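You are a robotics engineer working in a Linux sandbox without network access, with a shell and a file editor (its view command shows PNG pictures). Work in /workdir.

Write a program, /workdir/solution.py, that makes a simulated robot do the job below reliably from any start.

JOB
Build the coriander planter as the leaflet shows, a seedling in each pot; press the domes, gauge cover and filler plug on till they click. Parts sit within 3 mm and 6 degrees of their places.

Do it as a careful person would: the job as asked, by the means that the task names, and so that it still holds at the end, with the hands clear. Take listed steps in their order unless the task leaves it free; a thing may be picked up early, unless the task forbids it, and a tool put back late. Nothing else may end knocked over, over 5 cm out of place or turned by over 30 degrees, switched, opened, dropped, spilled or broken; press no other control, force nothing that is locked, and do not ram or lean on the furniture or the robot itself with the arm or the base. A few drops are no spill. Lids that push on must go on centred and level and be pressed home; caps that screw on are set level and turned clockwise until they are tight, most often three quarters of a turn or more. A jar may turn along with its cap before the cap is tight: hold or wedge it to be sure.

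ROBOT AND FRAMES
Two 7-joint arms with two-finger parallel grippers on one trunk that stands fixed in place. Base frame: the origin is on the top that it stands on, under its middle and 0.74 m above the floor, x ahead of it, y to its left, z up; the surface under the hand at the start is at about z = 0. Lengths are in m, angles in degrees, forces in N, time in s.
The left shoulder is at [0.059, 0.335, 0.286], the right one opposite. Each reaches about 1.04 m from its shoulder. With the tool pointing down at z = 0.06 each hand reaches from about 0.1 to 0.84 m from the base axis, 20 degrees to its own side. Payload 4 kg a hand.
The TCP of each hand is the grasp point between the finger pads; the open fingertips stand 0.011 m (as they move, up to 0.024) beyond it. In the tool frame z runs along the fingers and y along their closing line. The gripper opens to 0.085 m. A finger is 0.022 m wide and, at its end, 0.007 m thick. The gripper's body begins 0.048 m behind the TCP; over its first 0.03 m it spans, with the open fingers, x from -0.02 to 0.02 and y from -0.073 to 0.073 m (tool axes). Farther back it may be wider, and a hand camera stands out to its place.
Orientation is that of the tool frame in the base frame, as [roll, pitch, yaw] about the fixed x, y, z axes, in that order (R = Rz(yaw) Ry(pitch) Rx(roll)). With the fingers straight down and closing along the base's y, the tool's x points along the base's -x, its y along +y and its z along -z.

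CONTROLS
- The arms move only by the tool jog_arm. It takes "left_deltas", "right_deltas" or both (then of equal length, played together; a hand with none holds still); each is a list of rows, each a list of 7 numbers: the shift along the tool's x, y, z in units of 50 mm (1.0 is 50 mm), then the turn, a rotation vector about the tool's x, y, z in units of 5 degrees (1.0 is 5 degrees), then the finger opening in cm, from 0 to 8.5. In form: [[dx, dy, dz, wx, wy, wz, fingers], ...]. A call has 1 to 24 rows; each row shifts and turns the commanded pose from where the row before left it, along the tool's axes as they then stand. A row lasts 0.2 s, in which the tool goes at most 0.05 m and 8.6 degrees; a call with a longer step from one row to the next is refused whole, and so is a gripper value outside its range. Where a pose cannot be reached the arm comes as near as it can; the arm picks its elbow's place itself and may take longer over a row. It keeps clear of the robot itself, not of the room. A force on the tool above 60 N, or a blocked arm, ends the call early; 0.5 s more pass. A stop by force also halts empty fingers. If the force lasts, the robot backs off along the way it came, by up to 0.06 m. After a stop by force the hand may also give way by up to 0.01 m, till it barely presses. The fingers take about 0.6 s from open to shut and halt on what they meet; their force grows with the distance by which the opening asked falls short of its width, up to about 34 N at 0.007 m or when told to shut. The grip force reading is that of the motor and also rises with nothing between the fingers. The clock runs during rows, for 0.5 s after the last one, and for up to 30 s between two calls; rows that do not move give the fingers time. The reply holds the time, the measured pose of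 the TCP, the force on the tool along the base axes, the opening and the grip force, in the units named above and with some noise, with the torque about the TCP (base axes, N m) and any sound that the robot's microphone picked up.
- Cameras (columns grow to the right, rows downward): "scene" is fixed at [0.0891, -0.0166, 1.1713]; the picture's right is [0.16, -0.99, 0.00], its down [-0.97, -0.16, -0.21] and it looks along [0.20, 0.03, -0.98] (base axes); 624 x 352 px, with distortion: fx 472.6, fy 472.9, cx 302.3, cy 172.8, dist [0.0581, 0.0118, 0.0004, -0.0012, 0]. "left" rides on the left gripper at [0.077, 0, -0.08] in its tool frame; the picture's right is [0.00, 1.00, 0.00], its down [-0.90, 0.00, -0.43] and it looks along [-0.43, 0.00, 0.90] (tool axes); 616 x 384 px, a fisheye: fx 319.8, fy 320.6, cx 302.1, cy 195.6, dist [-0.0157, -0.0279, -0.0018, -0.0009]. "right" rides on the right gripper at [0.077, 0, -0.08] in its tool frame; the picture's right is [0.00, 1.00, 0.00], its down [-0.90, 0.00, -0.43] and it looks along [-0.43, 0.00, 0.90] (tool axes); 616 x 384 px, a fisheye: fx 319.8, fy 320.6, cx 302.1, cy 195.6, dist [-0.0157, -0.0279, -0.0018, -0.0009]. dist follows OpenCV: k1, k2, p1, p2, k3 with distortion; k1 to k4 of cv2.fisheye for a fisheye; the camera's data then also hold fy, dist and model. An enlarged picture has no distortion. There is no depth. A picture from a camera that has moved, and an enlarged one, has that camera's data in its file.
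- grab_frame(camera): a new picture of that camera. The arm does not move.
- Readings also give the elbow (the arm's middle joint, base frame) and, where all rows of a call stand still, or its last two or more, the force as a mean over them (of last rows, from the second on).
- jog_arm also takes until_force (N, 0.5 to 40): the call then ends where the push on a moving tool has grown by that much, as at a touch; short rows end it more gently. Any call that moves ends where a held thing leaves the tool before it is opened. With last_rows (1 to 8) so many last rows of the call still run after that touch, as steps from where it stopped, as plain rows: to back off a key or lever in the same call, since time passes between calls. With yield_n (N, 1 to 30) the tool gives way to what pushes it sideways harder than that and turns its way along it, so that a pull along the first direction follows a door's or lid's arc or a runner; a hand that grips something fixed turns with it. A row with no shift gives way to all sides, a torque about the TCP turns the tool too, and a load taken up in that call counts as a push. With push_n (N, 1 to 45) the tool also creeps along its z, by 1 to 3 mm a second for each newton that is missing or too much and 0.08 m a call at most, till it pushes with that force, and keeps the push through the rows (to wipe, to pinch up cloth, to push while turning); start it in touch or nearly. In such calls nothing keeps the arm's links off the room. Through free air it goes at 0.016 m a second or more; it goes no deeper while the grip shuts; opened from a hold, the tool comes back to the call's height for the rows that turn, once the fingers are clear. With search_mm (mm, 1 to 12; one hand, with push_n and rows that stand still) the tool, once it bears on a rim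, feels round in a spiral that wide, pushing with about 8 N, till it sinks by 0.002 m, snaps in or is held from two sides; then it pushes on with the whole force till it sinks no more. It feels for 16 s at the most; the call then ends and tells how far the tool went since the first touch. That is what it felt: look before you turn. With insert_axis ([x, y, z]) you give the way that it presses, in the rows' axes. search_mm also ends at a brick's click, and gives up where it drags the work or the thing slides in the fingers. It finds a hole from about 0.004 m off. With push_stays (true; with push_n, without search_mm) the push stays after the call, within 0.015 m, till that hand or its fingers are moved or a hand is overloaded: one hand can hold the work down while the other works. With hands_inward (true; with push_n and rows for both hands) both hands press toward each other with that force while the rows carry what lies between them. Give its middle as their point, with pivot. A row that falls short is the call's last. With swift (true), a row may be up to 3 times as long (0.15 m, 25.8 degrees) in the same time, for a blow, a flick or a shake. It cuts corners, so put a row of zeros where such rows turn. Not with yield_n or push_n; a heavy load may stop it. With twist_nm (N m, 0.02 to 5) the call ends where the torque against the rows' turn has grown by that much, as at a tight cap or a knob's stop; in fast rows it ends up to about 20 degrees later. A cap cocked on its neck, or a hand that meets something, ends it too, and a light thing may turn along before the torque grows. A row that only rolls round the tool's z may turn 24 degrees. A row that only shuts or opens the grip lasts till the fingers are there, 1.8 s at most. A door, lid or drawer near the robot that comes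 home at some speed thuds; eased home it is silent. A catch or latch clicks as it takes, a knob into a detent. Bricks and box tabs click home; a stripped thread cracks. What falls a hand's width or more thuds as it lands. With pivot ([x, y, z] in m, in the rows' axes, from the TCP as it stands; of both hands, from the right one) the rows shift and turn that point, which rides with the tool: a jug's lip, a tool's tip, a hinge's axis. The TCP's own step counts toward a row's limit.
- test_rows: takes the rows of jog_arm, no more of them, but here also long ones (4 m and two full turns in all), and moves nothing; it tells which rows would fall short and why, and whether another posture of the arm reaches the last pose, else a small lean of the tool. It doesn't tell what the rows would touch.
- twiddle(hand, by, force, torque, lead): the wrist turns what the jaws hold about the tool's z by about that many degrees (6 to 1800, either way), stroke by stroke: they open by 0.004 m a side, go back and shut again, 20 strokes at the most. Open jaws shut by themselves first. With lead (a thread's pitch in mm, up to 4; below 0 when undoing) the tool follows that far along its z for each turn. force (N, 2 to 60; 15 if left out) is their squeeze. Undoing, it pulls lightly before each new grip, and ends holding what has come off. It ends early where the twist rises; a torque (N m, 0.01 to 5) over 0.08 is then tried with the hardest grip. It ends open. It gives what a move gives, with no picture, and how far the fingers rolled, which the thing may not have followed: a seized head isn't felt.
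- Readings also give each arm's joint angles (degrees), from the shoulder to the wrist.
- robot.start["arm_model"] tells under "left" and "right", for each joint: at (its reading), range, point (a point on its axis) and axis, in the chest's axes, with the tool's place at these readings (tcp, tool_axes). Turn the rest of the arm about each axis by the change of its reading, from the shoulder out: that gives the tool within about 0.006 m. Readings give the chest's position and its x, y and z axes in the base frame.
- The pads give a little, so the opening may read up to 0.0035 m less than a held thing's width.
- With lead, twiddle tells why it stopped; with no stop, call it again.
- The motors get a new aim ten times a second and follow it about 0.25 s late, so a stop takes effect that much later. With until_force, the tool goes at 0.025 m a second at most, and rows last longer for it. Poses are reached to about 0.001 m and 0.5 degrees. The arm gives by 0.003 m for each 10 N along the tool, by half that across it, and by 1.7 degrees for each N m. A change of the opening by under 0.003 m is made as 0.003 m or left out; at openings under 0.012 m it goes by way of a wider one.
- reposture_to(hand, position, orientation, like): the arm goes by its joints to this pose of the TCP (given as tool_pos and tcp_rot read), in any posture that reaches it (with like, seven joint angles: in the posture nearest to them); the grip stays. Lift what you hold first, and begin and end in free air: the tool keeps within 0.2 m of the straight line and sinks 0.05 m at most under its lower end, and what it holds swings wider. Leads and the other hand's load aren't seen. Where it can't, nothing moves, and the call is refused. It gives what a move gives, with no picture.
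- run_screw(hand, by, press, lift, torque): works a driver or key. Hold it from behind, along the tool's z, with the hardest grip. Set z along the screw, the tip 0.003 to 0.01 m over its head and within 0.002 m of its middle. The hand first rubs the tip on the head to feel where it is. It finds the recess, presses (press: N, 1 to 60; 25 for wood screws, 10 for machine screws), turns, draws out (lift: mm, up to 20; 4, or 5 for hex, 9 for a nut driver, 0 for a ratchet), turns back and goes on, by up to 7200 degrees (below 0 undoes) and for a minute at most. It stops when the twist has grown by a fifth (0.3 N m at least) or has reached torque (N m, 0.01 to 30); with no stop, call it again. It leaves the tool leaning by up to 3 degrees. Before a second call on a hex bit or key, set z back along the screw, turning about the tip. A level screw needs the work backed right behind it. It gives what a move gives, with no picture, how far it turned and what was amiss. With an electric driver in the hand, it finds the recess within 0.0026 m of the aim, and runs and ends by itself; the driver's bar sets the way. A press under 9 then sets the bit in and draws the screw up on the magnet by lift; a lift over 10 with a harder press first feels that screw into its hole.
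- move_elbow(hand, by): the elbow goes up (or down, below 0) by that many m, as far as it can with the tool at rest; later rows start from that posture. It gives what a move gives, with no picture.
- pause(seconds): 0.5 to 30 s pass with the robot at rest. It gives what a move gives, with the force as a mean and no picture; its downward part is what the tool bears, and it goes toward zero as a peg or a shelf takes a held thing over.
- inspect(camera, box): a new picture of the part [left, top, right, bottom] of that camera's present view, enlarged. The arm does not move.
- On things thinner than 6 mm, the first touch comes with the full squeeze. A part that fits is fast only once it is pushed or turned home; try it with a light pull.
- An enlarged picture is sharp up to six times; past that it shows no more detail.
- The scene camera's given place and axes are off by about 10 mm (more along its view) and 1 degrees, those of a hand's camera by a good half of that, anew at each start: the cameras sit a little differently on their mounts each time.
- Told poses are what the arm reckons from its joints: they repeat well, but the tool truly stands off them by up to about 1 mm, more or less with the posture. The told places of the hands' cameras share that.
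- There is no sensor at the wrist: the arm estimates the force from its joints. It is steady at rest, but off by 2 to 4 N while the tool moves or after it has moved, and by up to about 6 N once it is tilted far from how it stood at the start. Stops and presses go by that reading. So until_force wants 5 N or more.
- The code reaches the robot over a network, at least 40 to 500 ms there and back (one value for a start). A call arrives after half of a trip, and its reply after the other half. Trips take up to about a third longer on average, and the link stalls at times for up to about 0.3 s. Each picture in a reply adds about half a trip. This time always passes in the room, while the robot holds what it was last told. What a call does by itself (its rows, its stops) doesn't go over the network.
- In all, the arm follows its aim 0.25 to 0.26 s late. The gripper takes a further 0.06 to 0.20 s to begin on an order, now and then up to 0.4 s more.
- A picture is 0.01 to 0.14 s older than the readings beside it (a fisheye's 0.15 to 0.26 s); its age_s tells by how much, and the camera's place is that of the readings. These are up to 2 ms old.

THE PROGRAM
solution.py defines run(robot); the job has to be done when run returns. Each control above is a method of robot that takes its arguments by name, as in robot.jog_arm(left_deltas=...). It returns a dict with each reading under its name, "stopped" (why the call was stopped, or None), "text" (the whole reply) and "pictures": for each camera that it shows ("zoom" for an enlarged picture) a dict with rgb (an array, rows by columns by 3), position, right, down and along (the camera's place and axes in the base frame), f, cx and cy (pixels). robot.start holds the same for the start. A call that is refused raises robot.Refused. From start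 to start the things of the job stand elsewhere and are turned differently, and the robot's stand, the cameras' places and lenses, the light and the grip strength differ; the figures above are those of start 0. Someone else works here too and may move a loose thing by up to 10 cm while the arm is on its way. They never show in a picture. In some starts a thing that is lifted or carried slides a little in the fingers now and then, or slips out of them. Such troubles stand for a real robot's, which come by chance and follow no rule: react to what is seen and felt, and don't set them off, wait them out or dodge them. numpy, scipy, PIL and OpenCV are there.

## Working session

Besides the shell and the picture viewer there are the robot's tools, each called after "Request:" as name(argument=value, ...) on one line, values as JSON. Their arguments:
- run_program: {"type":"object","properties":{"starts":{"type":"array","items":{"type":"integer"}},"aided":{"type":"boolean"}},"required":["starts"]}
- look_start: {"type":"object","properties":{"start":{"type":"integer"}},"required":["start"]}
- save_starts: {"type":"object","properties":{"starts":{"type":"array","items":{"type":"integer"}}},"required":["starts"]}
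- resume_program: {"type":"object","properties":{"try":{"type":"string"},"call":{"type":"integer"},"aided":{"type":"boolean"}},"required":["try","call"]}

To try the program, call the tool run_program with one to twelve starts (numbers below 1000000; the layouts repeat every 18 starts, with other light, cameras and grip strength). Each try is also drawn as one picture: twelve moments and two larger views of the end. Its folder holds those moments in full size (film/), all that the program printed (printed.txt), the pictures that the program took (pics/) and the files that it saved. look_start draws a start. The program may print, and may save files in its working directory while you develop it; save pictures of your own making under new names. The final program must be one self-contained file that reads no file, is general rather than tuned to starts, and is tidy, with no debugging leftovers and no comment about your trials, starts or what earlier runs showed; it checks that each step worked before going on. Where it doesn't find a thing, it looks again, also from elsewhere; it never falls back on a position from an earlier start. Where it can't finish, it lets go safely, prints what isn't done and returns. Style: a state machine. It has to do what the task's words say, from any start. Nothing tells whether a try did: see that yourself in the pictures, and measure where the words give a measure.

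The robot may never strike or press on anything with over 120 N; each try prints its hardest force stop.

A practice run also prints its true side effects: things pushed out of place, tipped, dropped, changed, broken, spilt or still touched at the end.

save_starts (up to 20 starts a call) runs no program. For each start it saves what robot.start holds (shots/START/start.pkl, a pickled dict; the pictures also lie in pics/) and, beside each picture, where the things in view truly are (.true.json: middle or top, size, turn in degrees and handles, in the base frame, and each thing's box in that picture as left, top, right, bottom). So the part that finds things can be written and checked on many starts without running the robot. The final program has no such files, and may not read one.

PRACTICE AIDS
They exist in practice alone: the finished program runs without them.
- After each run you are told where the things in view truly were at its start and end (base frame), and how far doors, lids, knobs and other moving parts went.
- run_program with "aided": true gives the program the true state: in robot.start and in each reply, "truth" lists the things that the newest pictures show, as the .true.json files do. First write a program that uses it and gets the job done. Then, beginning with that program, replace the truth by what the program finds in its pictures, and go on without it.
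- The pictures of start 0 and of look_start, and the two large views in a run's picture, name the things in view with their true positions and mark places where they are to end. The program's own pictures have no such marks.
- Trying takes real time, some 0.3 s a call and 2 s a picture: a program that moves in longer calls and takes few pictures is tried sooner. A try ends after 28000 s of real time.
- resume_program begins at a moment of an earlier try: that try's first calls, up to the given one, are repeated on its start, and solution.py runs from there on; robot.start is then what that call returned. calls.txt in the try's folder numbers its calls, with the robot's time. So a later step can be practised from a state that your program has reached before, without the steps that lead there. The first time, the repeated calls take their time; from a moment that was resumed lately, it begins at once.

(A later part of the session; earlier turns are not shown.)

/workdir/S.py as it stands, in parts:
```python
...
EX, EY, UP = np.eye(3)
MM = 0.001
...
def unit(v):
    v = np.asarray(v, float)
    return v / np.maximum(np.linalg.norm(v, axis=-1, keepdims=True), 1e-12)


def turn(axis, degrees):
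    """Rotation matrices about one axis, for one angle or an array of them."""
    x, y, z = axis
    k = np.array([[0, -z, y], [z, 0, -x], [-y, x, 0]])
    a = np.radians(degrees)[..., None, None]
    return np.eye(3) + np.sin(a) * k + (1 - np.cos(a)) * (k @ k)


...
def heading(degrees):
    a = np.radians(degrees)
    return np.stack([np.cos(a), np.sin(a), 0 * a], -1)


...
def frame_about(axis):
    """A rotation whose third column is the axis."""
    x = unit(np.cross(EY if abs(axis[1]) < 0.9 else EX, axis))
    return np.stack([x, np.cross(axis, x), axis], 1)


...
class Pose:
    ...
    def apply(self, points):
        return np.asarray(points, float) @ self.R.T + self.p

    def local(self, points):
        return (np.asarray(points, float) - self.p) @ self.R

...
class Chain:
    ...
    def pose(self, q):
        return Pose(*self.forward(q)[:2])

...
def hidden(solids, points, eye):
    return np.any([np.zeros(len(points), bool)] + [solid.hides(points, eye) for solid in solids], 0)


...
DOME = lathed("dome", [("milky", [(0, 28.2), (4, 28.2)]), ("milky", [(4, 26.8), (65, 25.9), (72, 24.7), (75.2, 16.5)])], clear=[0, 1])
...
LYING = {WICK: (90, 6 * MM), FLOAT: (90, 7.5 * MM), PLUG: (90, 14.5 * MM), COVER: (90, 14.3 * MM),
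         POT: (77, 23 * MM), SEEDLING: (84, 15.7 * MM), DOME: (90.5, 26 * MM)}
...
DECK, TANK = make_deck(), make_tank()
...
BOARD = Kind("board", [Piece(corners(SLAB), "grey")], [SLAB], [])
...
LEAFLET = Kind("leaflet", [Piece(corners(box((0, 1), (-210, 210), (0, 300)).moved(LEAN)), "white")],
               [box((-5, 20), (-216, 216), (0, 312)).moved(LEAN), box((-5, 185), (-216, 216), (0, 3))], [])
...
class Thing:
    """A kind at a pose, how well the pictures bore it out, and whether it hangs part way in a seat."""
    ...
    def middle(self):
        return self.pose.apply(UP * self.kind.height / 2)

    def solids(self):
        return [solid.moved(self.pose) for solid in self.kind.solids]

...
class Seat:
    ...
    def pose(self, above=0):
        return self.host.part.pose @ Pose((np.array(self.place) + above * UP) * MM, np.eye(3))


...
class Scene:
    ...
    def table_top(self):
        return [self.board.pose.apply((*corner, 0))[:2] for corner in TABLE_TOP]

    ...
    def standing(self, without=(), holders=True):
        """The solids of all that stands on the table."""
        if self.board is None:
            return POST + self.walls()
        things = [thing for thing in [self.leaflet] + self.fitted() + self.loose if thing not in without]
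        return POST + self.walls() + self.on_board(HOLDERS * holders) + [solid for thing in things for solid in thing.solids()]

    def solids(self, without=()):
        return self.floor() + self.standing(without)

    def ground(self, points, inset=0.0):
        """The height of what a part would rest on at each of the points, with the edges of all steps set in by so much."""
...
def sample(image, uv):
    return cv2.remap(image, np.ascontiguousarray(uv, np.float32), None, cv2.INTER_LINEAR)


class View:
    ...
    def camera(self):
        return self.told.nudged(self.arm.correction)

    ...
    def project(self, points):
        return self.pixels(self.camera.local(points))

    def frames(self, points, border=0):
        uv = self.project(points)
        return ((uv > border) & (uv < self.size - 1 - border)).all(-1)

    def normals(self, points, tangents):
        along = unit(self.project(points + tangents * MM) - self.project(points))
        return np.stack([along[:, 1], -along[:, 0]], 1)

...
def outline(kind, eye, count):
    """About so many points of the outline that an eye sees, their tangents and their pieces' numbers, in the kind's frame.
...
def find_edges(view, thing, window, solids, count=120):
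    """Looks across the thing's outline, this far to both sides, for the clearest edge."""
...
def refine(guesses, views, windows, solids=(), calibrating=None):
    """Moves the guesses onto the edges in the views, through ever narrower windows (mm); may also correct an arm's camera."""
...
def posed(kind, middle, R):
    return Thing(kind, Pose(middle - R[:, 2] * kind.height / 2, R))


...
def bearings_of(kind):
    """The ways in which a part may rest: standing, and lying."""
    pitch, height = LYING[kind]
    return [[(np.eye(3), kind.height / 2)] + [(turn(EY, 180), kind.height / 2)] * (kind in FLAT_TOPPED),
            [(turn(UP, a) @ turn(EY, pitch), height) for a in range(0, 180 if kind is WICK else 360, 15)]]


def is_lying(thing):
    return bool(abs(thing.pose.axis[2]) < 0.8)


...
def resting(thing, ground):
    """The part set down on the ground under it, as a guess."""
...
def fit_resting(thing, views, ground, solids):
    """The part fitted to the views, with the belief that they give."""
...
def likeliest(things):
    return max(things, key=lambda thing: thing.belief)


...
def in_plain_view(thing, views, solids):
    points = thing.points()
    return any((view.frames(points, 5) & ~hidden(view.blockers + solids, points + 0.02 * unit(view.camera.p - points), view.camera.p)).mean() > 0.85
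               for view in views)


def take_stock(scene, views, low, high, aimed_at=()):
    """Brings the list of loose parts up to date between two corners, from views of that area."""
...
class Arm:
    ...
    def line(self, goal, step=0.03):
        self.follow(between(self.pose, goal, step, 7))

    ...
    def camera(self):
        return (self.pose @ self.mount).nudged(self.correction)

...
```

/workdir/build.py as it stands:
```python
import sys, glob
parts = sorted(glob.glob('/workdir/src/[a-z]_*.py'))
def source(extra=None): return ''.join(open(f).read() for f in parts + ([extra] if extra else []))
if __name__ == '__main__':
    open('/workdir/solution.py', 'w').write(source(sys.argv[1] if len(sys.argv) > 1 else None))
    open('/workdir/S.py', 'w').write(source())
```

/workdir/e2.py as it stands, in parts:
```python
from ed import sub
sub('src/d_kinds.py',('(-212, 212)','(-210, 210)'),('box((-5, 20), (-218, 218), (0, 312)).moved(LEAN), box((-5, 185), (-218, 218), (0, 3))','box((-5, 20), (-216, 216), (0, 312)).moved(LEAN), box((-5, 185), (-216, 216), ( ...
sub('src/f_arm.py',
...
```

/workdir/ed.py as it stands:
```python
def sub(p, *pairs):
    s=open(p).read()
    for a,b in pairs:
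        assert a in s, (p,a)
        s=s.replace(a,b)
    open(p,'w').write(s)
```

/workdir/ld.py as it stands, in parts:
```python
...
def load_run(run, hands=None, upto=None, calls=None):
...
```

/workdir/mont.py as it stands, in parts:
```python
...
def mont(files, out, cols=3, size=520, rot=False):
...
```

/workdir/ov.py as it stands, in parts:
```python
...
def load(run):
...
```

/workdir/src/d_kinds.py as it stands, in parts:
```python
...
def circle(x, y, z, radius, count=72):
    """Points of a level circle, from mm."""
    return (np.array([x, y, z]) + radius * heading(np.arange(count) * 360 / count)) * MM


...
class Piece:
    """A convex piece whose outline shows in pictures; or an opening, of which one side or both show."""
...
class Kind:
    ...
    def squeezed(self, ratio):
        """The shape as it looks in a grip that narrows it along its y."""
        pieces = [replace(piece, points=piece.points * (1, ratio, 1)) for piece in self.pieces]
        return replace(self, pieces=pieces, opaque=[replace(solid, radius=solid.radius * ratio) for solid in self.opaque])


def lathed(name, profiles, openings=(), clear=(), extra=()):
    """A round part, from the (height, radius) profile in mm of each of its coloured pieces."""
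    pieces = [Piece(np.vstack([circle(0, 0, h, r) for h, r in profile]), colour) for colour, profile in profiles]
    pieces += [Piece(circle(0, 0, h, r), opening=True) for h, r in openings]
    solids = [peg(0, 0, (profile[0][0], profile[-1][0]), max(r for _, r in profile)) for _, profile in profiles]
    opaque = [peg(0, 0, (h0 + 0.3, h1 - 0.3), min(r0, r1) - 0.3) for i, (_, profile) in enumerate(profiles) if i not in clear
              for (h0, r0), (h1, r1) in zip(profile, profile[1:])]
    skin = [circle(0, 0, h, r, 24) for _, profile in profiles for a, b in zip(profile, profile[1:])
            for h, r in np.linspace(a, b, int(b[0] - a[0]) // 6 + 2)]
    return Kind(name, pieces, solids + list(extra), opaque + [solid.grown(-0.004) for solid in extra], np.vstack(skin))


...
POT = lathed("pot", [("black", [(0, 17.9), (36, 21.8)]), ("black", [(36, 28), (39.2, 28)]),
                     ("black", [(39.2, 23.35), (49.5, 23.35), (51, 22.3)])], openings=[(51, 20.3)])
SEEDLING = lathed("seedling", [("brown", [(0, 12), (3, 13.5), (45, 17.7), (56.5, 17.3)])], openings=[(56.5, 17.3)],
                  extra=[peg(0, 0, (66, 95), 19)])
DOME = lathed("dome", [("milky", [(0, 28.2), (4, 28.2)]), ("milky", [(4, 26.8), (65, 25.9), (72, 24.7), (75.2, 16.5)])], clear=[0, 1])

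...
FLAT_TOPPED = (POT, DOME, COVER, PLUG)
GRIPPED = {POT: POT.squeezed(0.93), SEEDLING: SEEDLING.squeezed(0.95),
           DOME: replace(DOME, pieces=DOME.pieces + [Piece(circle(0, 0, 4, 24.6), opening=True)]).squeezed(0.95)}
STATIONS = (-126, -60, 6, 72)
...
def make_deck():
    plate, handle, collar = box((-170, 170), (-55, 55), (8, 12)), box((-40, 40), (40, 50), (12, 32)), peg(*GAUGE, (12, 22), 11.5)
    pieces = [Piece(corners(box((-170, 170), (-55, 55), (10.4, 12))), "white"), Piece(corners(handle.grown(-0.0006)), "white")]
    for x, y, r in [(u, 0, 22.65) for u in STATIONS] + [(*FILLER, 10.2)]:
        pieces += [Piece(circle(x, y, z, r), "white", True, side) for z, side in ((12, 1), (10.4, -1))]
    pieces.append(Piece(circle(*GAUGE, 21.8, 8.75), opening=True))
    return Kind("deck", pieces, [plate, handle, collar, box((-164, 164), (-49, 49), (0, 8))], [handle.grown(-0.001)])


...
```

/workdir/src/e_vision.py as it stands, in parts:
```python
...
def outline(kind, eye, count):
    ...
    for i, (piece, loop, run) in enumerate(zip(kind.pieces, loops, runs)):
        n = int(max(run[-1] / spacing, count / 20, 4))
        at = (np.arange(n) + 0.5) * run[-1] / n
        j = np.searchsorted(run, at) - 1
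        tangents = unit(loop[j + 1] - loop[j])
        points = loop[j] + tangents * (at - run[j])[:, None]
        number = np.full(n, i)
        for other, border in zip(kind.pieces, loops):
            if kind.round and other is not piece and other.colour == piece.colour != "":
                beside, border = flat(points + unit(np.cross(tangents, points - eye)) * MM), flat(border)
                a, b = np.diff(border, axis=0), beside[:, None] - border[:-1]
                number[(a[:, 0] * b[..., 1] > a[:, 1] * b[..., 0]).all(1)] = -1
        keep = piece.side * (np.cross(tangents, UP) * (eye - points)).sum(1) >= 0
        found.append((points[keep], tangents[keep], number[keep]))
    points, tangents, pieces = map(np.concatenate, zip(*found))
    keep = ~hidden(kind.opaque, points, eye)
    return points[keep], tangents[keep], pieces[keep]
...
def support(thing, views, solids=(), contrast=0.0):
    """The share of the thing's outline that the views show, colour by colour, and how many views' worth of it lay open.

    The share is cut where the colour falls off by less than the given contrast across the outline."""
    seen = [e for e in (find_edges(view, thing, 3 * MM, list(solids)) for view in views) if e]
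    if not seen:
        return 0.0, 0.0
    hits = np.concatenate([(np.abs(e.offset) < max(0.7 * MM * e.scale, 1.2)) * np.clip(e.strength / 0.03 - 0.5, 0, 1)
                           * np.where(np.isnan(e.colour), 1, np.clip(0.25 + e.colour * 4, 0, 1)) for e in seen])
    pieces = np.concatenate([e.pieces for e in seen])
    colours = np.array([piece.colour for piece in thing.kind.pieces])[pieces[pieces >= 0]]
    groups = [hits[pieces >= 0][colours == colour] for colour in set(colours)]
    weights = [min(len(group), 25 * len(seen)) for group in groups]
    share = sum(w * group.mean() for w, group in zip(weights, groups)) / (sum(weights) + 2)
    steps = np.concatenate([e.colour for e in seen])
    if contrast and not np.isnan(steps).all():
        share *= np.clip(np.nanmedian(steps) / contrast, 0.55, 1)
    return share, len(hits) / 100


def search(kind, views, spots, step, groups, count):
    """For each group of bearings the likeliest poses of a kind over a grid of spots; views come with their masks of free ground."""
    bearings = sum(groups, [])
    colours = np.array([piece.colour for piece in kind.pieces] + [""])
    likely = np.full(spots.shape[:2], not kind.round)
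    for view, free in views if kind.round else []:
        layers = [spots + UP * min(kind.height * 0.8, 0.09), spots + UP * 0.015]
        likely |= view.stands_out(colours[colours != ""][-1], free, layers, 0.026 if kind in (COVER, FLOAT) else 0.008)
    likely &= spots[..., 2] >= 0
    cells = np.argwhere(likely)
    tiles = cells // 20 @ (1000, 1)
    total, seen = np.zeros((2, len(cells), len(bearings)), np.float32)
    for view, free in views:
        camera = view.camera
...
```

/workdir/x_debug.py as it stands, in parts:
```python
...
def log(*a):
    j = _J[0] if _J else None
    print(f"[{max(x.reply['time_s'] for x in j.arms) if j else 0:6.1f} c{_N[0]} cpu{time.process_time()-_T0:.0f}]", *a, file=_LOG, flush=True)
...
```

View /workdir/tmp/a.jpg

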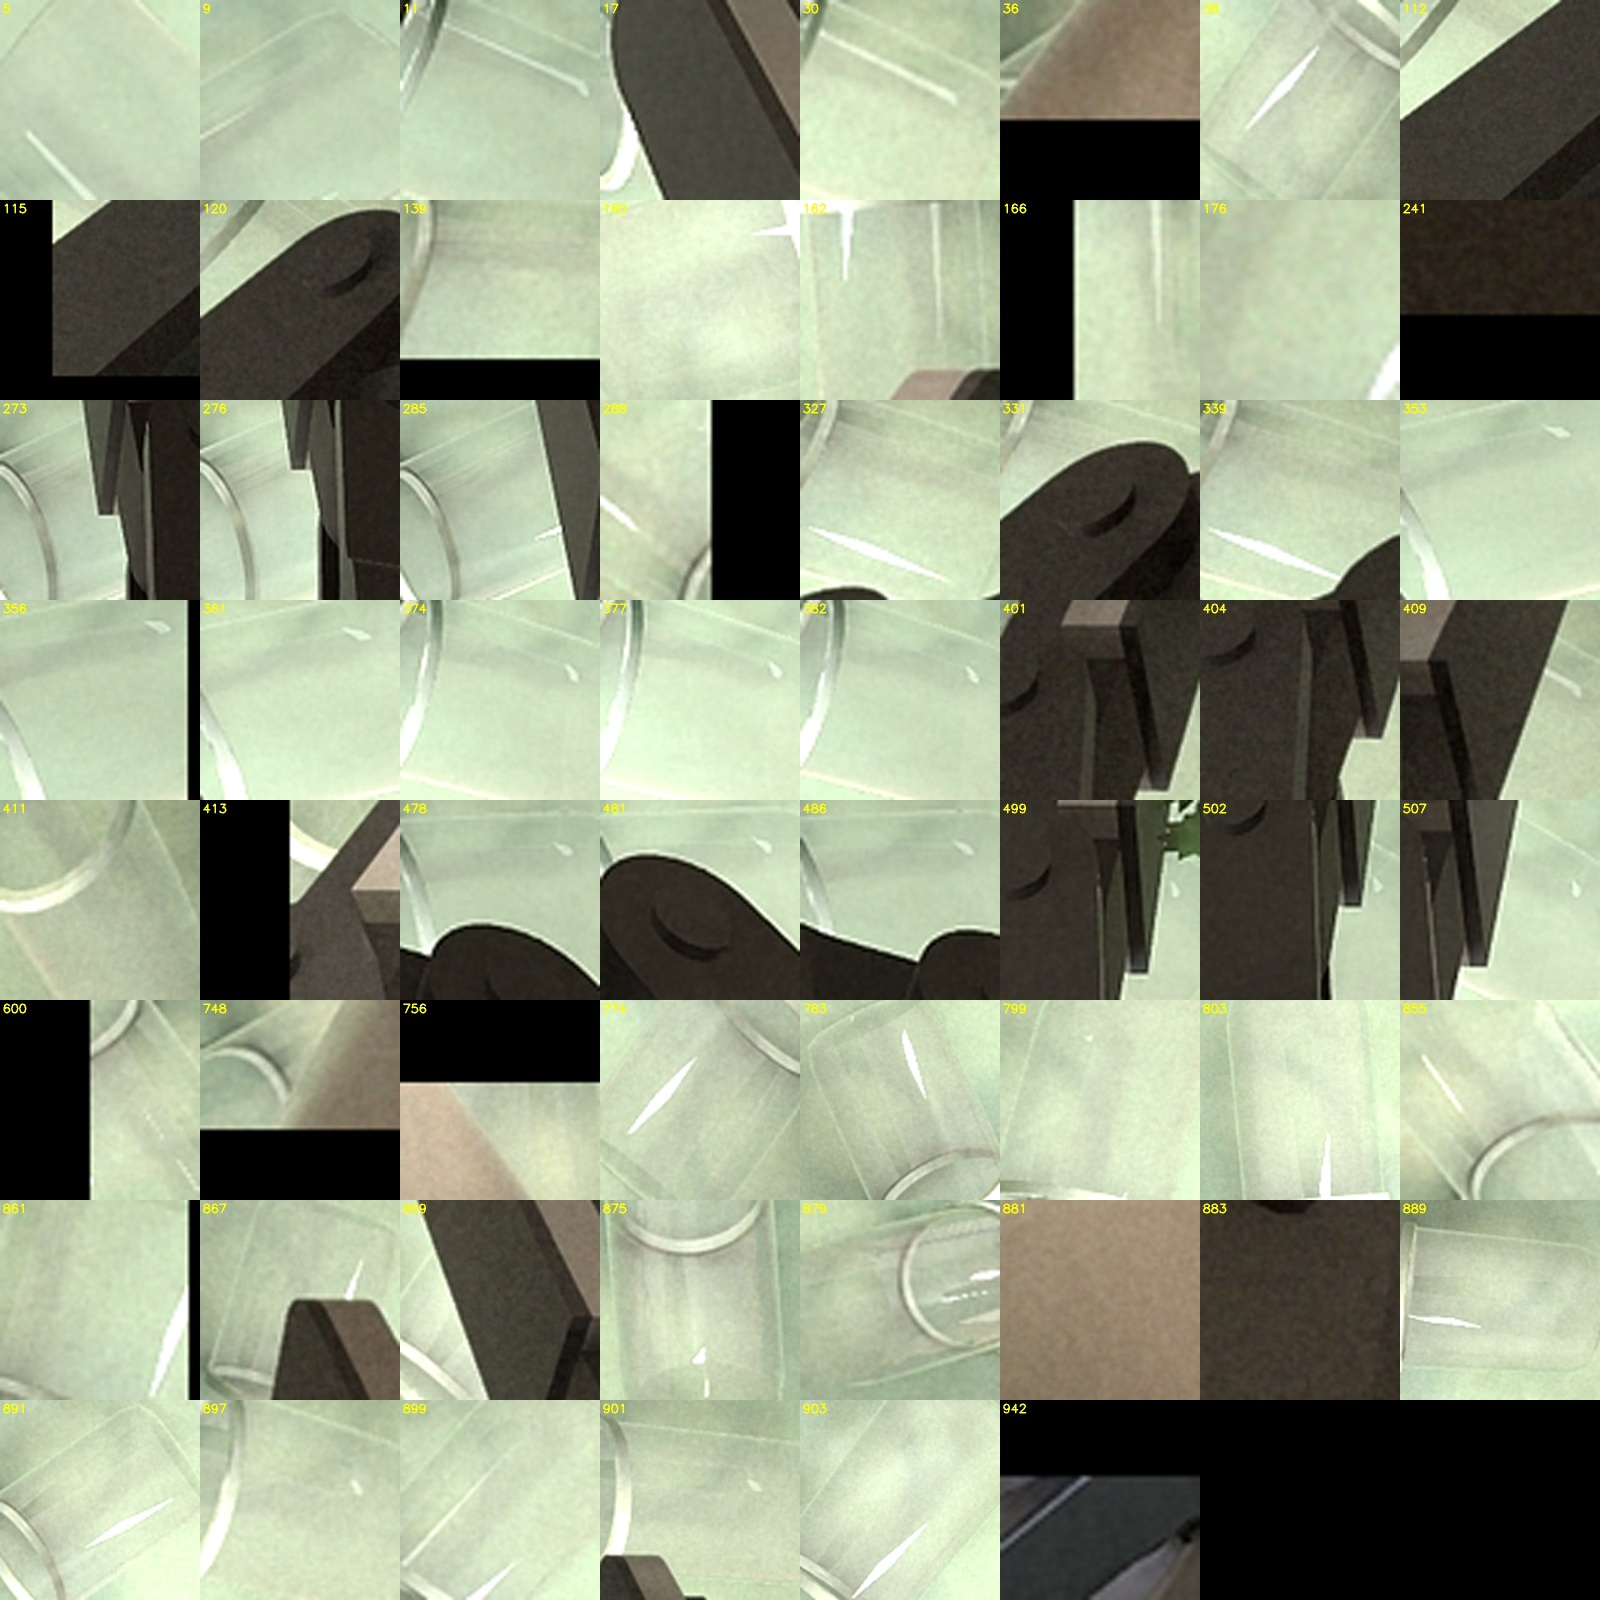

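```bash
cd /workdir && export OMP_NUM_THREADS=1; cat > t54.py <<'E'
"""dome dataset: views + refined poses, pickled small"""
from ld import *
import sys, S
KINDS={k.name:k for k in list(LYING)+[DECK]}
cases=pickle.load(open('tmp/domes.pkl','rb'))
cases.append(('022_start100',[774,783],None,np.array([.008,-.159,.026]),None,0))
cases.append(('022_start100',[889,891],None,np.array([.008,-.159,.026]),None,0))
cases.append(('022_start100',[875,879],None,np.array([.008,-.159,.026]),None,0))
def scene_of(job,d):
    sc=job.scene
    sc.board=Thing(BOARD,Pose(*d['board'])); sc.leaflet=Thing(LEAFLET,Pose(*d['leaflet']) if 'leaflet' in d else Pose(*d['board'])@Pose(np.array([0.195,0.005,0]),np.eye(3)))
    for s,f in zip(sc.seats,d['fitted']): s.part=f and Thing(s.kind,Pose(*f))
    sc.loose=[Thing(KINDS[k],Pose(p,R),b) for k,p,R,b in d['loose']]
    return sc
def load_case(c):
    run,calls,last,mid,ax,b=c
    job,arms,views=load_run(run,calls=calls)
    for v in views: v.arm.correction=v.meta['cor']
    sc=scene_of(job,views[-1].meta['scene'])
    sc.loose=[t for t in sc.loose if np.linalg.norm(t.middle-mid)>0.03]
    if ax is None: ax=heading(-178+90)
    return sc,views,posed(DOME,mid,frame_about(unit(ax)))
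if __name__=='__main__':
    out=[]
    for c in cases:
        sc,views,t=load_case(c)
        if c[4] is None:
            t=likeliest(fit_resting(posed(DOME,c[3],turn(UP,a)@turn(EY,90.5)),views,sc.ground,sc.solids()) for a in (-88,92)); print(t.middle,t.pose.axis,t.belief)
        t,=refine([resting(t,sc.ground)],views,(1.5,1.5),sc.solids())
        for v in views:
            pts,tan,pc=outline(DOME,t.pose.local(v.camera.p),120); P=t.pose.apply(pts)
            ok=v.frames(P,20)&~hidden(v.blockers+sc.solids(),P+1.5*MM*unit(v.camera.p-P),v.camera.p)
            if ok.sum()<10: continue
            uv=v.project(P[ok]); n=v.normals(P[ok],tan[ok]@t.pose.R.T); scale=v.f/np.linalg.norm(t.middle-v.camera.p)
            a=np.arange(-12,6.1,0.5)*MM*scale
            val=np.log(sample(v.image,uv[:,None]+a[:,None]*n[:,None]))
            ray=P[ok]-v.camera.p; g=v.camera.p+ray*((0.012-v.camera.p[2])/ray[:,2:])
            out.append(dict(run=c[0],val=val,pc=pc[ok],h=pts[ok][:,2],board=sc.ground(g)>0.005,lying=is_lying(t),scale=scale,b=c[5]))
    pickle.dump(out,open('tmp/prof.pkl','wb'))
E
timeout 560 python3 t54.py
```

```text
[ 0.0076931  -0.15766159  0.0262155 ] [ 0.07795332 -0.9956484  -0.05106413] 0.43358532679772194
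[ 0.00755661 -0.15684265  0.02584714] [ 0.0827067  -0.99565524 -0.0427813 ] 0.4053754699000381
[ 0.00663221 -0.15913251  0.02613133] [ 0.1172206  -0.99048478 -0.07210575] 0.5108224941605279
```

```bash
cd /workdir && cat > t55.py <<'E'
import pickle,numpy as np,cv2
D=pickle.load(open('tmp/prof.pkl','rb')); a=np.arange(-12,6.1,0.5)
def panel(sel,title):
    V=np.concatenate([d['val'][sel(d)] for d in D]); V=V-V[:,a>=3].mean(1,keepdims=True)
    im=np.full((300,400,3),255,np.uint8)
    X=((a+12)*22).astype(int); Y=lambda v:(200-v*700).astype(int)
    cv2.line(im,(0,200),(400,200),(0,0,0)); cv2.line(im,(264,0),(264,300),(0,0,0)); cv2.line(im,(0,130),(400,130),(200,200,200))
    if len(V):
      for c,col in enumerate([(0,0,255),(0,160,0),(255,0,0)]):
        for q,w in ((50,2),(20,1),(80,1)): cv2.polylines(im,[np.stack([X,Y(np.percentile(V[...,c],q,0))],1)],False,col,w,cv2.LINE_AA)
    cv2.putText(im,f'{title} {len(V)}',(5,18),0,0.55,(0,0,0)); return im
rows=[]
for board in (0,1):
    rows.append(np.hstack([panel(lambda d:(d['board']==board)&(d['pc']==1)&(d['h']<0.066)&d['lying'],f'board{board} wall lying'),
    panel(lambda d:(d['board']==board)&(d['pc']==1)&(d['h']>=0.066)&d['lying'],'top lying'),
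    panel(lambda d:(d['board']==board)&(d['pc']==0)&d['lying'],'ring lying'),
    panel(lambda d:(d['board']==board)&(d['pc']==1)&(not d['lying']),'wall standing')]))
rows.append(np.hstack([panel(lambda d:(d['pc']==k)&(d['run']==r)&(d['b']==0),f'{r} {k}') for r in ('022_start100','022_start85') for k in (1,0)]))
cv2.imwrite('tmp/a.png',np.vstack(rows))
print(np.percentile([d['scale'] for d in D],[5,50,95]))
E
python3 t55.py
```

```text
[1233.34541054 1297.18478174 1365.81454035]
```

View /workdir/tmp/a.png

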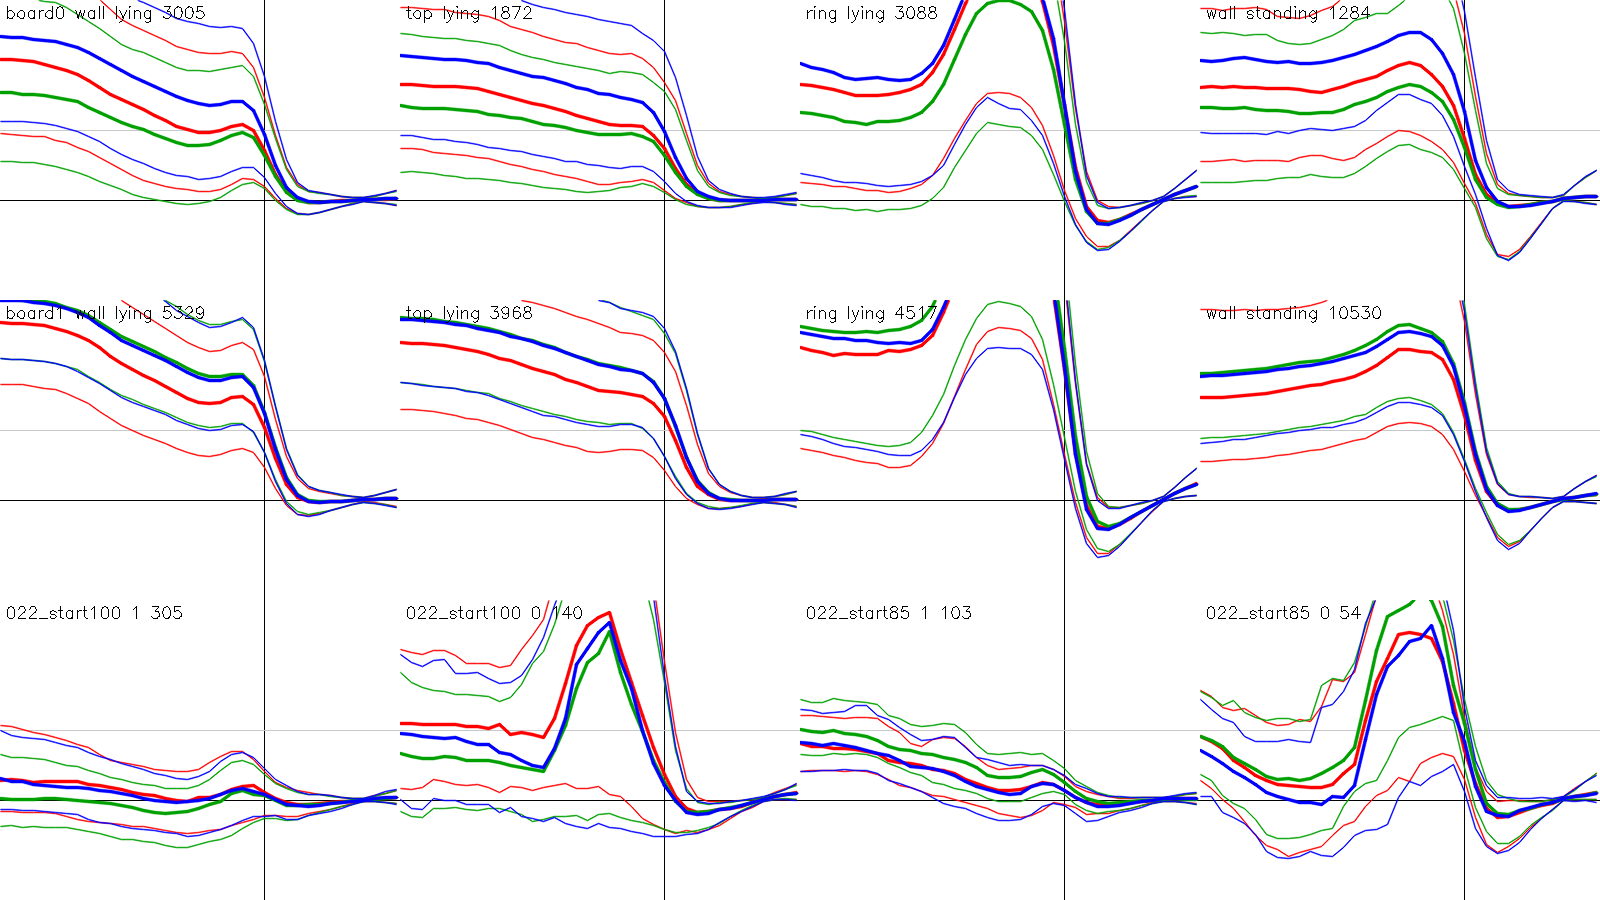

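```bash
cd /workdir && export OMP_NUM_THREADS=1; cat > t56.py <<'E'
"""dome benchmark: python3 t56.py tag  -> tmp/bench_tag.pkl"""
from t54 import *
import re, multiprocessing as mp
ALL=pickle.load(open('tmp/domes.pkl','rb'))
known={}
for c in cases: known.setdefault(c[0],[]).append(c[3])
sel=[c for i,c in enumerate(ALL) if c[5]<0.7 or i%6==0]
jobs=[(c[0],c[1],c[3],c[3]) for c in sel]
def looks(run):
    meta=pickle.load(open(f'runs/{run}/views.pkl','rb')); out=[]
    for m in meta:
        if m['state']=='SEARCH':
            P=Pose(*m['pose'])@Pose(np.array([0.077,0,-0.08]),np.eye(3)); d=P.R@np.array([-0.43,0,0.9]); g=P.p+d*((0.02-P.p[2])/d[2])
            out.append((m['call'],g))
    return out
for run,spots in (('022_start100',[(0,9999,(.008,-.159,.026))]),('022_start85',[(0,853,(.096,-.127,.026)),(862,9999,(.29,.137,.038))])):
    for call,g in looks(run):
        tr=[np.array(p) for a,b,p in spots if a<call<b and np.abs(np.array(p)-g)[:2].max()<0.12]
        jobs.append((run,[call],g,tr[0] if tr else None))
def one(job):
    run,calls,point,true=job
    j,arms,views=load_run(run,calls=calls)
    for v in views: v.arm.correction=v.meta['cor']
    sc=scene_of(j,views[-1].meta['scene']); sc.loose=[t for t in sc.loose if t.kind is not DOME]
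    want=sc.wanted; sc.wanted=lambda k: 9 if k is DOME else 0
    low,high=sc.table_top(); t=time.process_time()
    srch=S.search; S.search=lambda *a: srch(*a[:-1],2+len(views)); S.LIKELY=0.2
    take_stock(sc,views,np.maximum(point[:2]-0.14,low),np.minimum(point[:2]+0.14,high)); S.search=srch
    F=[t for t in sc.loose if t.kind is DOME]
    tb=None if true is None else max([f.belief for f in F if np.linalg.norm(f.middle-true)<0.008],default=0)
    ph=[(f.belief,f.middle.round(3)) for f in F if min(np.linalg.norm(f.middle-k) for k in known[run])>0.02]
    return run,calls,tb,ph,time.process_time()-t
if __name__=='__main__':
    with mp.Pool(2) as p: R=p.map(one,jobs,1)
    pickle.dump(R,open(f'tmp/bench_{sys.argv[1]}.pkl','wb'))
    tb=np.array([r[2] for r in R if r[2] is not None]); ph=np.sort([b for r in R for b,_ in r[3]])[::-1]
    print(len(R),'cpu',round(sum(r[4] for r in R)),'true',len(tb),np.sort(tb)[:24].round(2),'median',np.median(tb).round(2)); print('phantoms',len(ph),ph[:24].round(2))
E
timeout 570 python3 t56.py base
```

```text
212 cpu 190 true 70 [0.   0.   0.   0.   0.   0.   0.26 0.41 0.47 0.5  0.52 0.52 0.53 0.54
 0.58 0.61 0.63 0.64 0.65 0.67 0.67 0.68 0.68 0.68] median 0.76
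phantoms 188 [0.64 0.6  0.54 0.53 0.51 0.5  0.49 0.49 0.49 0.48 0.47 0.47 0.45 0.45
 0.44 0.44 0.44 0.44 0.43 0.43 0.42 0.42 0.41 0.41]
```

```bash
cd /workdir && export OMP_NUM_THREADS=1; cat > tmp/e.py <<'E'
from ed import sub
sub('src/d_kinds.py',
('''def lathed(name, profiles, openings=(), clear=(), extra=()):''','''def bore(x, y, heights, radius, colour):
    """The two halves of an opening through a plate: one is bounded by its upper rim, the other by its lower one."""
    return [Piece(circle(x, y, z, radius), colour, True, side) for z, side in zip(heights, (-1, 1))]


def lathed(name, profiles, openings=(), clear=(), extra=()):'''),
('''    pieces += [Piece(circle(0, 0, h, r), opening=True) for h, r in openings]
''','''    pieces += openings
'''),
("openings=[(51, 20.3)])","[Piece(circle(0, 0, 51, 20.3), opening=True)])"),
('''(56.5, 17.3)])], openings=[(56.5, 17.3)],
''','''(56.5, 17.3)])], [Piece(circle(0, 0, 56.5, 17.3), opening=True)],
'''),
('''DOME = lathed("dome", [("milky", [(0, 28.2), (4, 28.2)]), ("milky", [(4, 26.8), (65, 25.9), (72, 24.7), (75.2, 16.5)])], clear=[0, 1])''',
 '''DOME = lathed("dome", [("white", [(0, 28.2), (4, 28.2)]), ("milky", [(4, 26.8), (65, 25.9), (72, 24.7), (75.2, 16.5)])],
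              bore(0, 0, (0, 4), 24.6, "white"), clear=[0, 1])'''),
('''GRIPPED = {POT: POT.squeezed(0.93), SEEDLING: SEEDLING.squeezed(0.95),
           DOME: replace(DOME, pieces=DOME.pieces + [Piece(circle(0, 0, 4, 24.6), opening=True)]).squeezed(0.95)}''',
 '''GRIPPED = {POT: POT.squeezed(0.93), SEEDLING: SEEDLING.squeezed(0.95),
           DOME: lathed("dome", [("milky", [(0, 28.2), (4, 28.2)]), ("milky", [(4, 26.8), (65, 25.9), (72, 24.7), (75.2, 16.5)])], [Piece(circle(0, 0, 4, 24.6), opening=True)], clear=[0, 1]).squeezed(0.95)}'''),
('''        pieces += [Piece(circle(x, y, z, r), "white", True, side) for z, side in ((12, 1), (10.4, -1))]''','''        pieces += bore(x, y, (10.4, 12), r, "white")'''),
)
sub('src/e_vision.py',
('''if kind.round and other is not piece and other.colour == piece.colour != "":''','''if kind.round and other is not piece and not (piece.opening or other.opening) and piece.colour in (other.colour, "milky"):'''),
('''    likely = np.full(spots.shape[:2], not kind.round)
    for view, free in views if kind.round else []:''','''    coloured = kind.round and kind is not DOME
    likely = np.full(spots.shape[:2], not coloured)
    for view, free in views if coloured else []:'''),
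)
E
PYTHONPATH=. python3 tmp/e.py && python3 build.py x_debug.py && timeout 570 python3 t56.py v1
```

```text
212 cpu 154 true 70 [0.   0.   0.   0.29 0.34 0.34 0.38 0.43 0.45 0.48 0.51 0.51 0.55 0.56
 0.58 0.59 0.6  0.61 0.62 0.63 0.65 0.66 0.66 0.66] median 0.73
phantoms 56 [0.52 0.52 0.49 0.43 0.43 0.42 0.41 0.41 0.4  0.39 0.38 0.37 0.37 0.37
 0.37 0.36 0.36 0.35 0.35 0.34 0.32 0.32 0.32 0.32]
```

```bash
cd /workdir && export OMP_NUM_THREADS=1; cat > t57.py <<'E'
from t56 import *
R=pickle.load(open(f'tmp/bench_{sys.argv[1]}.pkl','rb'))
def parts(t,views,solids):
    seen=[e for e in (find_edges(v,t,3*MM,solids) for v in views) if e]
    if not seen: return ''
    pos=np.concatenate([np.abs(e.offset)<max(0.7*MM*e.scale,1.2) for e in seen]); st=np.concatenate([e.strength for e in seen]); co=np.concatenate([e.colour for e in seen]); pc=np.concatenate([e.pieces for e in seen])
    return ' '.join(f'[{k}: n{(pc==k).sum()} pos{pos[pc==k].mean():.2f} st{np.median(st[pc==k]):.3f} c{np.median(co[pc==k]):.2f}]' for k in range(4) if (pc==k).any())
def crop(v,t,label):
    im=np.clip(v.rgb[:,:,::-1].astype(float),0,255).astype(np.uint8).copy(); u,w=v.project(t.middle).astype(int); r=int(0.06*v.f/np.linalg.norm(t.middle-v.camera.p))
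    im=np.pad(im,((2*r,2*r),(2*r,2*r),(0,0)))[w+r:w+3*r,u+r:u+3*r]; k=260/(2*r); im=cv2.resize(im,(260,260),interpolation=cv2.INTER_CUBIC)
    for x,y in (v.project(t.pose.apply(outline(DOME,t.pose.local(v.camera.p),60)[0]))-(u-r,w-r))*k: cv2.circle(im,(int(x),int(y)),1,(0,0,255),-1)
    cv2.putText(im,label,(3,16),0,0.5,(255,0,0),2); return im
ims=[]
for job,r in zip(jobs,R):
    todo=[('T',job[3],r[2])]*int(r[2] is not None and r[2]<0.46)+[('P',p,b) for b,p in r[3] if b>0.4]
    if not todo: continue
    j,arms,views=load_run(job[0],calls=job[1])
    for v in views: v.arm.correction=v.meta['cor']
    sc=scene_of(j,views[-1].meta['scene']); sc.loose=[t for t in sc.loose if t.kind is not DOME]
    for tag,p,b in todo:
        t=likeliest(fit_resting(posed(DOME,p,Rr),views,sc.ground,sc.solids()) for g in bearings_of(DOME) for Rr,_ in g)
        print(tag,job[0][4:],job[1],f'{b:.2f} best {t.belief:.2f}',parts(t,views,sc.solids())); ims.append(crop(views[0],t,f'{tag} {job[1][0]} {t.belief:.2f}'))
mont(ims,'tmp/a.jpg',6,260)
E
timeout 570 python3 t57.py v1
```

```text
P start43 [566, 568] 0.43 best 0.42 [0: n50 pos0.94 st0.460 c0.64] [1: n63 pos0.32 st0.036 c0.02] [2: n23 pos0.87 st0.392 c0.53] [3: n23 pos0.78 st0.444 c0.62]
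T start60 [584, 586] 0.00 best 0.54 [0: n54 pos0.57 st0.233 c0.32] [1: n64 pos0.66 st0.336 c1.18] [2: n24 pos0.46 st0.232 c0.31] [3: n22 pos0.59 st0.212 c0.21]
P start60 [584, 586] 0.52 best 0.52 [0: n51 pos0.98 st0.555 c0.77] [1: n64 pos0.47 st0.035 c0.08] [2: n24 pos0.83 st0.378 c0.51] [3: n22 pos0.95 st0.461 c0.64]
P start63 [481, 483] 0.52 best 0.52 [0: n42 pos1.00 st0.610 c0.84] [1: n62 pos0.34 st0.027 c-0.04] [2: n21 pos0.86 st0.604 c0.84] [3: n17 pos1.00 st0.603 c0.83]
P start62 [621, 623] 0.41 best 0.40 [0: n52 pos0.81 st0.411 c0.57] [1: n63 pos0.37 st0.038 c0.10] [2: n22 pos0.36 st0.326 c0.45] [3: n24 pos0.83 st0.441 c0.61]
T start66 [675, 677] 0.38 best 0.38 [0: n55 pos0.58 st0.285 c0.39] [1: n64 pos0.61 st0.069 c0.22] [2: n24 pos0.38 st0.208 c0.27] [3: n22 pos0.50 st0.410 c0.57]
T start71 [210, 212] 0.34 best 0.42 [0: n55 pos0.44 st0.258 c0.36] [1: n66 pos0.64 st0.106 c0.41] [2: n24 pos0.71 st0.242 c0.20] [3: n22 pos0.23 st0.412 c0.57]
T start85 [847, 849] 0.45 best 0.45 [0: n53 pos0.77 st0.363 c0.50] [1: n63 pos0.71 st0.061 c0.27] [2: n23 pos0.61 st0.330 c0.46] [3: n23 pos0.57 st0.248 c0.26]
P start89 [600, 602] 0.43 best 0.43 [1: n39 pos0.67 st0.129 c0.46]
T start85 [864, 867] 0.43 best 0.43 [0: n50 pos0.80 st0.346 c0.48] [1: n62 pos0.66 st0.059 c0.13] [2: n23 pos0.83 st0.390 c0.51] [3: n23 pos0.39 st0.360 c0.49]
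T start100 [783] 0.00 best 0.31 [0: n28 pos0.25 st0.334 c0.46] [1: n32 pos0.91 st0.074 c0.26] [2: n12 pos0.75 st0.189 c0.20] [3: n11 pos0.00 st0.330 c0.45]
P start100 [863] 0.40 best 0.40 [0: n26 pos0.46 st0.355 c0.49] [1: n26 pos0.62 st0.037 c0.13] [2: n9 pos0.00 st0.318 c0.44] [3: n12 pos1.00 st0.715 c0.99]
T start100 [891] 0.00 best 0.21 [0: n27 pos0.63 st0.275 c0.21] [1: n32 pos0.56 st0.064 c0.21] [2: n12 pos0.83 st0.170 c0.18] [3: n11 pos0.27 st0.292 c0.29]
P start100 [930] 0.42 best 0.42 [0: n6 pos0.00 st0.498 c0.69] [1: n29 pos0.79 st0.313 c1.60] [2: n1 pos0.00 st0.331 c-0.46] [3: n2 pos0.00 st0.390 c-0.54]
T start85 [732] 0.29 best 0.34 [0: n24 pos0.50 st0.484 c0.67] [1: n24 pos0.58 st0.053 c0.10] [2: n11 pos0.55 st0.479 c0.66] [3: n12 pos0.58 st0.266 c0.26]
T start85 [837] 0.34 best 0.35 [0: n28 pos0.79 st0.289 c0.39] [1: n31 pos0.68 st0.046 c0.18] [2: n11 pos0.82 st0.451 c0.62] [3: n12 pos0.92 st0.331 c0.25]
P start85 [923] 0.41 best 0.41 [1: n26 pos0.69 st0.320 c1.66]
P start85 [927] 0.49 best 0.49 [0: n26 pos0.58 st0.141 c0.19] [1: n7 pos0.57 st0.297 c1.31] [2: n12 pos1.00 st0.534 c0.74] [3: n12 pos0.00 st0.150 c-0.21]
```

View /workdir/tmp/a.jpg

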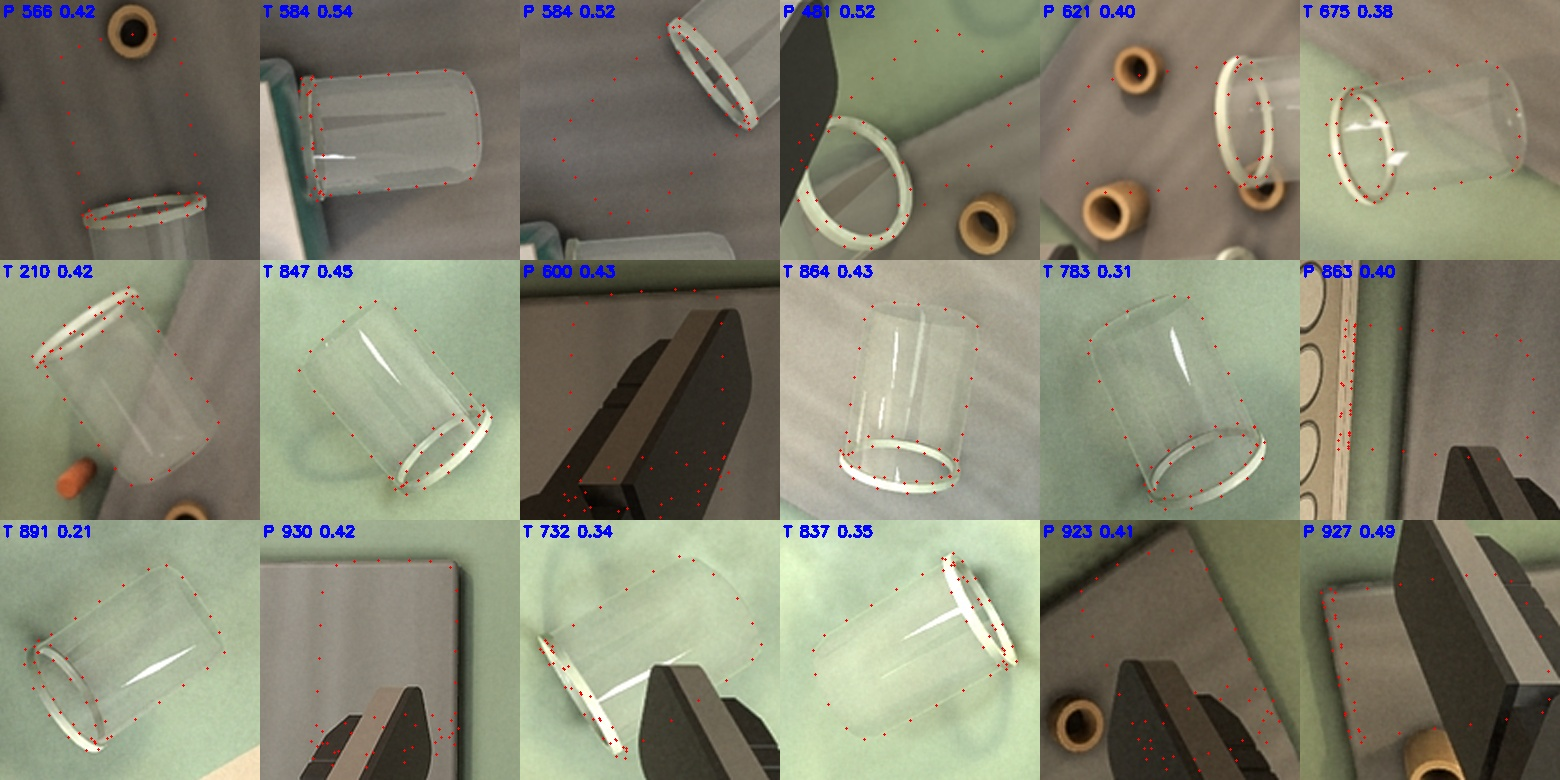

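```bash
cd /workdir && export OMP_NUM_THREADS=1; cat > t58.py <<'E'
from t54 import *
extra=[]
for run,a,b,p in (('022_start100',0,9999,(.008,-.159,.026)),('022_start85',0,845,(.096,-.127,.026)),('022_start85',862,9999,(.29,.137,.038)),('022_start88',0,500,(.07,-.233,.026)),('022_start78',0,9999,(.096,-.14,.026)),('021_start70',0,9999,(.072,-.233,.026)),('021_start82',0,9999,(.008,-.159,.026))):
    j,arms,views=load_run(run); n=0; p=np.array(p)
    for v in views:
        m=v.meta
        if not a<m['call']<b or m['state'] not in ('SEARCH','APPROACH','SURVEY') or not m['scene']: continue
        v.arm.correction=m['cor']; sc=scene_of(j,m['scene']); sc.loose=[t for t in sc.loose if t.kind is not DOME]
        t=posed(DOME,p,turn(EX,90))
        if np.linalg.norm(v.camera.p-p)<0.5 and in_plain_view(t,[v],sc.standing()): extra.append((run,[m['call']],p+(0.013,0.021,0),p)); n+=1
    print(run,p,n)
pickle.dump(extra,open('tmp/extra.pkl','wb'))
E
timeout 500 python3 t58.py; grep -h "dome@" runs/021_start82/log.txt runs/022_start78/log.txt | head -12 | cut -c1-100
```

```text
022_start100 [ 0.008 -0.159  0.026] 12
022_start85 [ 0.096 -0.127  0.026] 13
022_start85 [0.29  0.137 0.038] 4
022_start88 [ 0.07  -0.233  0.026] 1
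022_start78 [ 0.096 -0.14   0.026] 8
021_start70 [ 0.072 -0.233  0.026] 18
021_start82 [ 0.008 -0.159  0.026] 3
  dome@[472, -348, 37] ax[-0.87, 0.49, -0.02] b0.86
  dome@[308, -606, 26] ax[0.98, -0.18, -0.0] b0.80
  dome@[251, -324, 36] ax[0.43, -0.9, -0.0] b0.71
  dome@[532, -384, 37] ax[-0.88, 0.48, 0.01] b0.94
  dome@[306, -297, 38] ax[-0.08, -1.0, 0.05] b0.87
  dome@[416, -368, 38] ax[0.53, -0.85, 0.0] b0.86
  dome@[97, -140, 25] ax[-0.22, 0.98, 0.02] b0.65
[1414.5 c573 cpu340] APPROACH right dome@[307, -297, 39] ax[-0.09, -1.0, 0.01] b0.63
[1426.2 c577 cpu343] REACH right dome@[305, -296, 38] ax[-0.08, -1.0, -0.03] b0.72
[1444.5 c581 cpu347]     aim dome@[305, -296, 38] ax[-0.08, -1.0, -0.0] b0.72 all 0.74 close 0.89/1.
[1456.7 c586 cpu347]     held dome@[305, -296, 38] ax[-0.08, -1.0, -0.0] b0.72 gap 51.5 w 53.0 open 
[1477.9 c593 cpu350] APPROACH right dome@[450, -194, 50] ax[-0.0, 0.0, 1.0] b1.00
```

```bash
cd /workdir && export OMP_NUM_THREADS=1; python3 - <<'E'
from ed import sub
sub('t56.py',("def one(job):","""for e in pickle.load(open('tmp/extra.pkl','rb')):
    known.setdefault(e[0],[]).append(e[3])
    if not any(j[0]==e[0] and j[1]==e[1] and j[3] is not None for j in jobs): jobs.append(e)
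def one(job):"""),
("    tb=np.array([r[2]","    print('faint',np.sort([r[2] for r in R if r[2] is not None and len(r[1])==1]).round(2).tolist()[::2])\n    tb=np.array([r[2]"),
("for r in R if r[2] is not None]); ph","for r in R if r[2] is not None and len(r[1])>1]); ph"),
("np.sort(tb)[:24]","np.sort(tb)[:12]"),("ph[:24]","ph[:12]"))
sub('src/e_vision.py',("""    steps = np.concatenate([e.colour for e in seen])
    if contrast and""","""    steps = np.concatenate([e.colour for e in seen])
    if thing.kind is DOME:
        share = np.sqrt(np.prod([hits[shown].sum() / (shown.sum() + 2) for shown in (pieces == 1, (pieces >= 0) & (pieces != 1))]))
    elif contrast and"""))
E
python3 build.py x_debug.py && timeout 570 python3 t56.py v2; sed -i 's/bore(0, 0, (0, 4), 24.6, "white")/bore(0, 0, (0, 4), 24.6, "")/' src/d_kinds.py;  python3 build.py x_debug.py && timeout 570 python3 t56.py v3
```

```text
faint [0.0, 0.0, 0.0, 0.0, 0.0, 0.0, 0.0, 0.0, 0.0, 0.0, 0.0, 0.41, 0.5, 0.53, 0.54, 0.56, 0.57, 0.57, 0.59, 0.59, 0.62, 0.65, 0.65, 0.67, 0.67, 0.68, 0.69, 0.71, 0.72, 0.76]
264 cpu 248 true 62 [0.   0.38 0.42 0.5  0.51 0.51 0.52 0.54 0.55 0.56 0.57 0.58] median 0.73
phantoms 262 [0.52 0.47 0.47 0.45 0.43 0.42 0.41 0.4  0.39 0.39 0.39 0.38]
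faint [0.0, 0.0, 0.0, 0.0, 0.0, 0.0, 0.0, 0.0, 0.0, 0.4, 0.4, 0.45, 0.49, 0.52, 0.55, 0.55, 0.58, 0.59, 0.61, 0.61, 0.63, 0.64, 0.68, 0.68, 0.69, 0.7, 0.71, 0.71, 0.73, 0.74]
264 cpu 303 true 62 [0.24 0.42 0.42 0.45 0.45 0.47 0.49 0.52 0.53 0.55 0.56 0.58] median 0.73
phantoms 545 [0.51 0.49 0.48 0.47 0.47 0.47 0.45 0.45 0.43 0.43 0.43 0.42]
```

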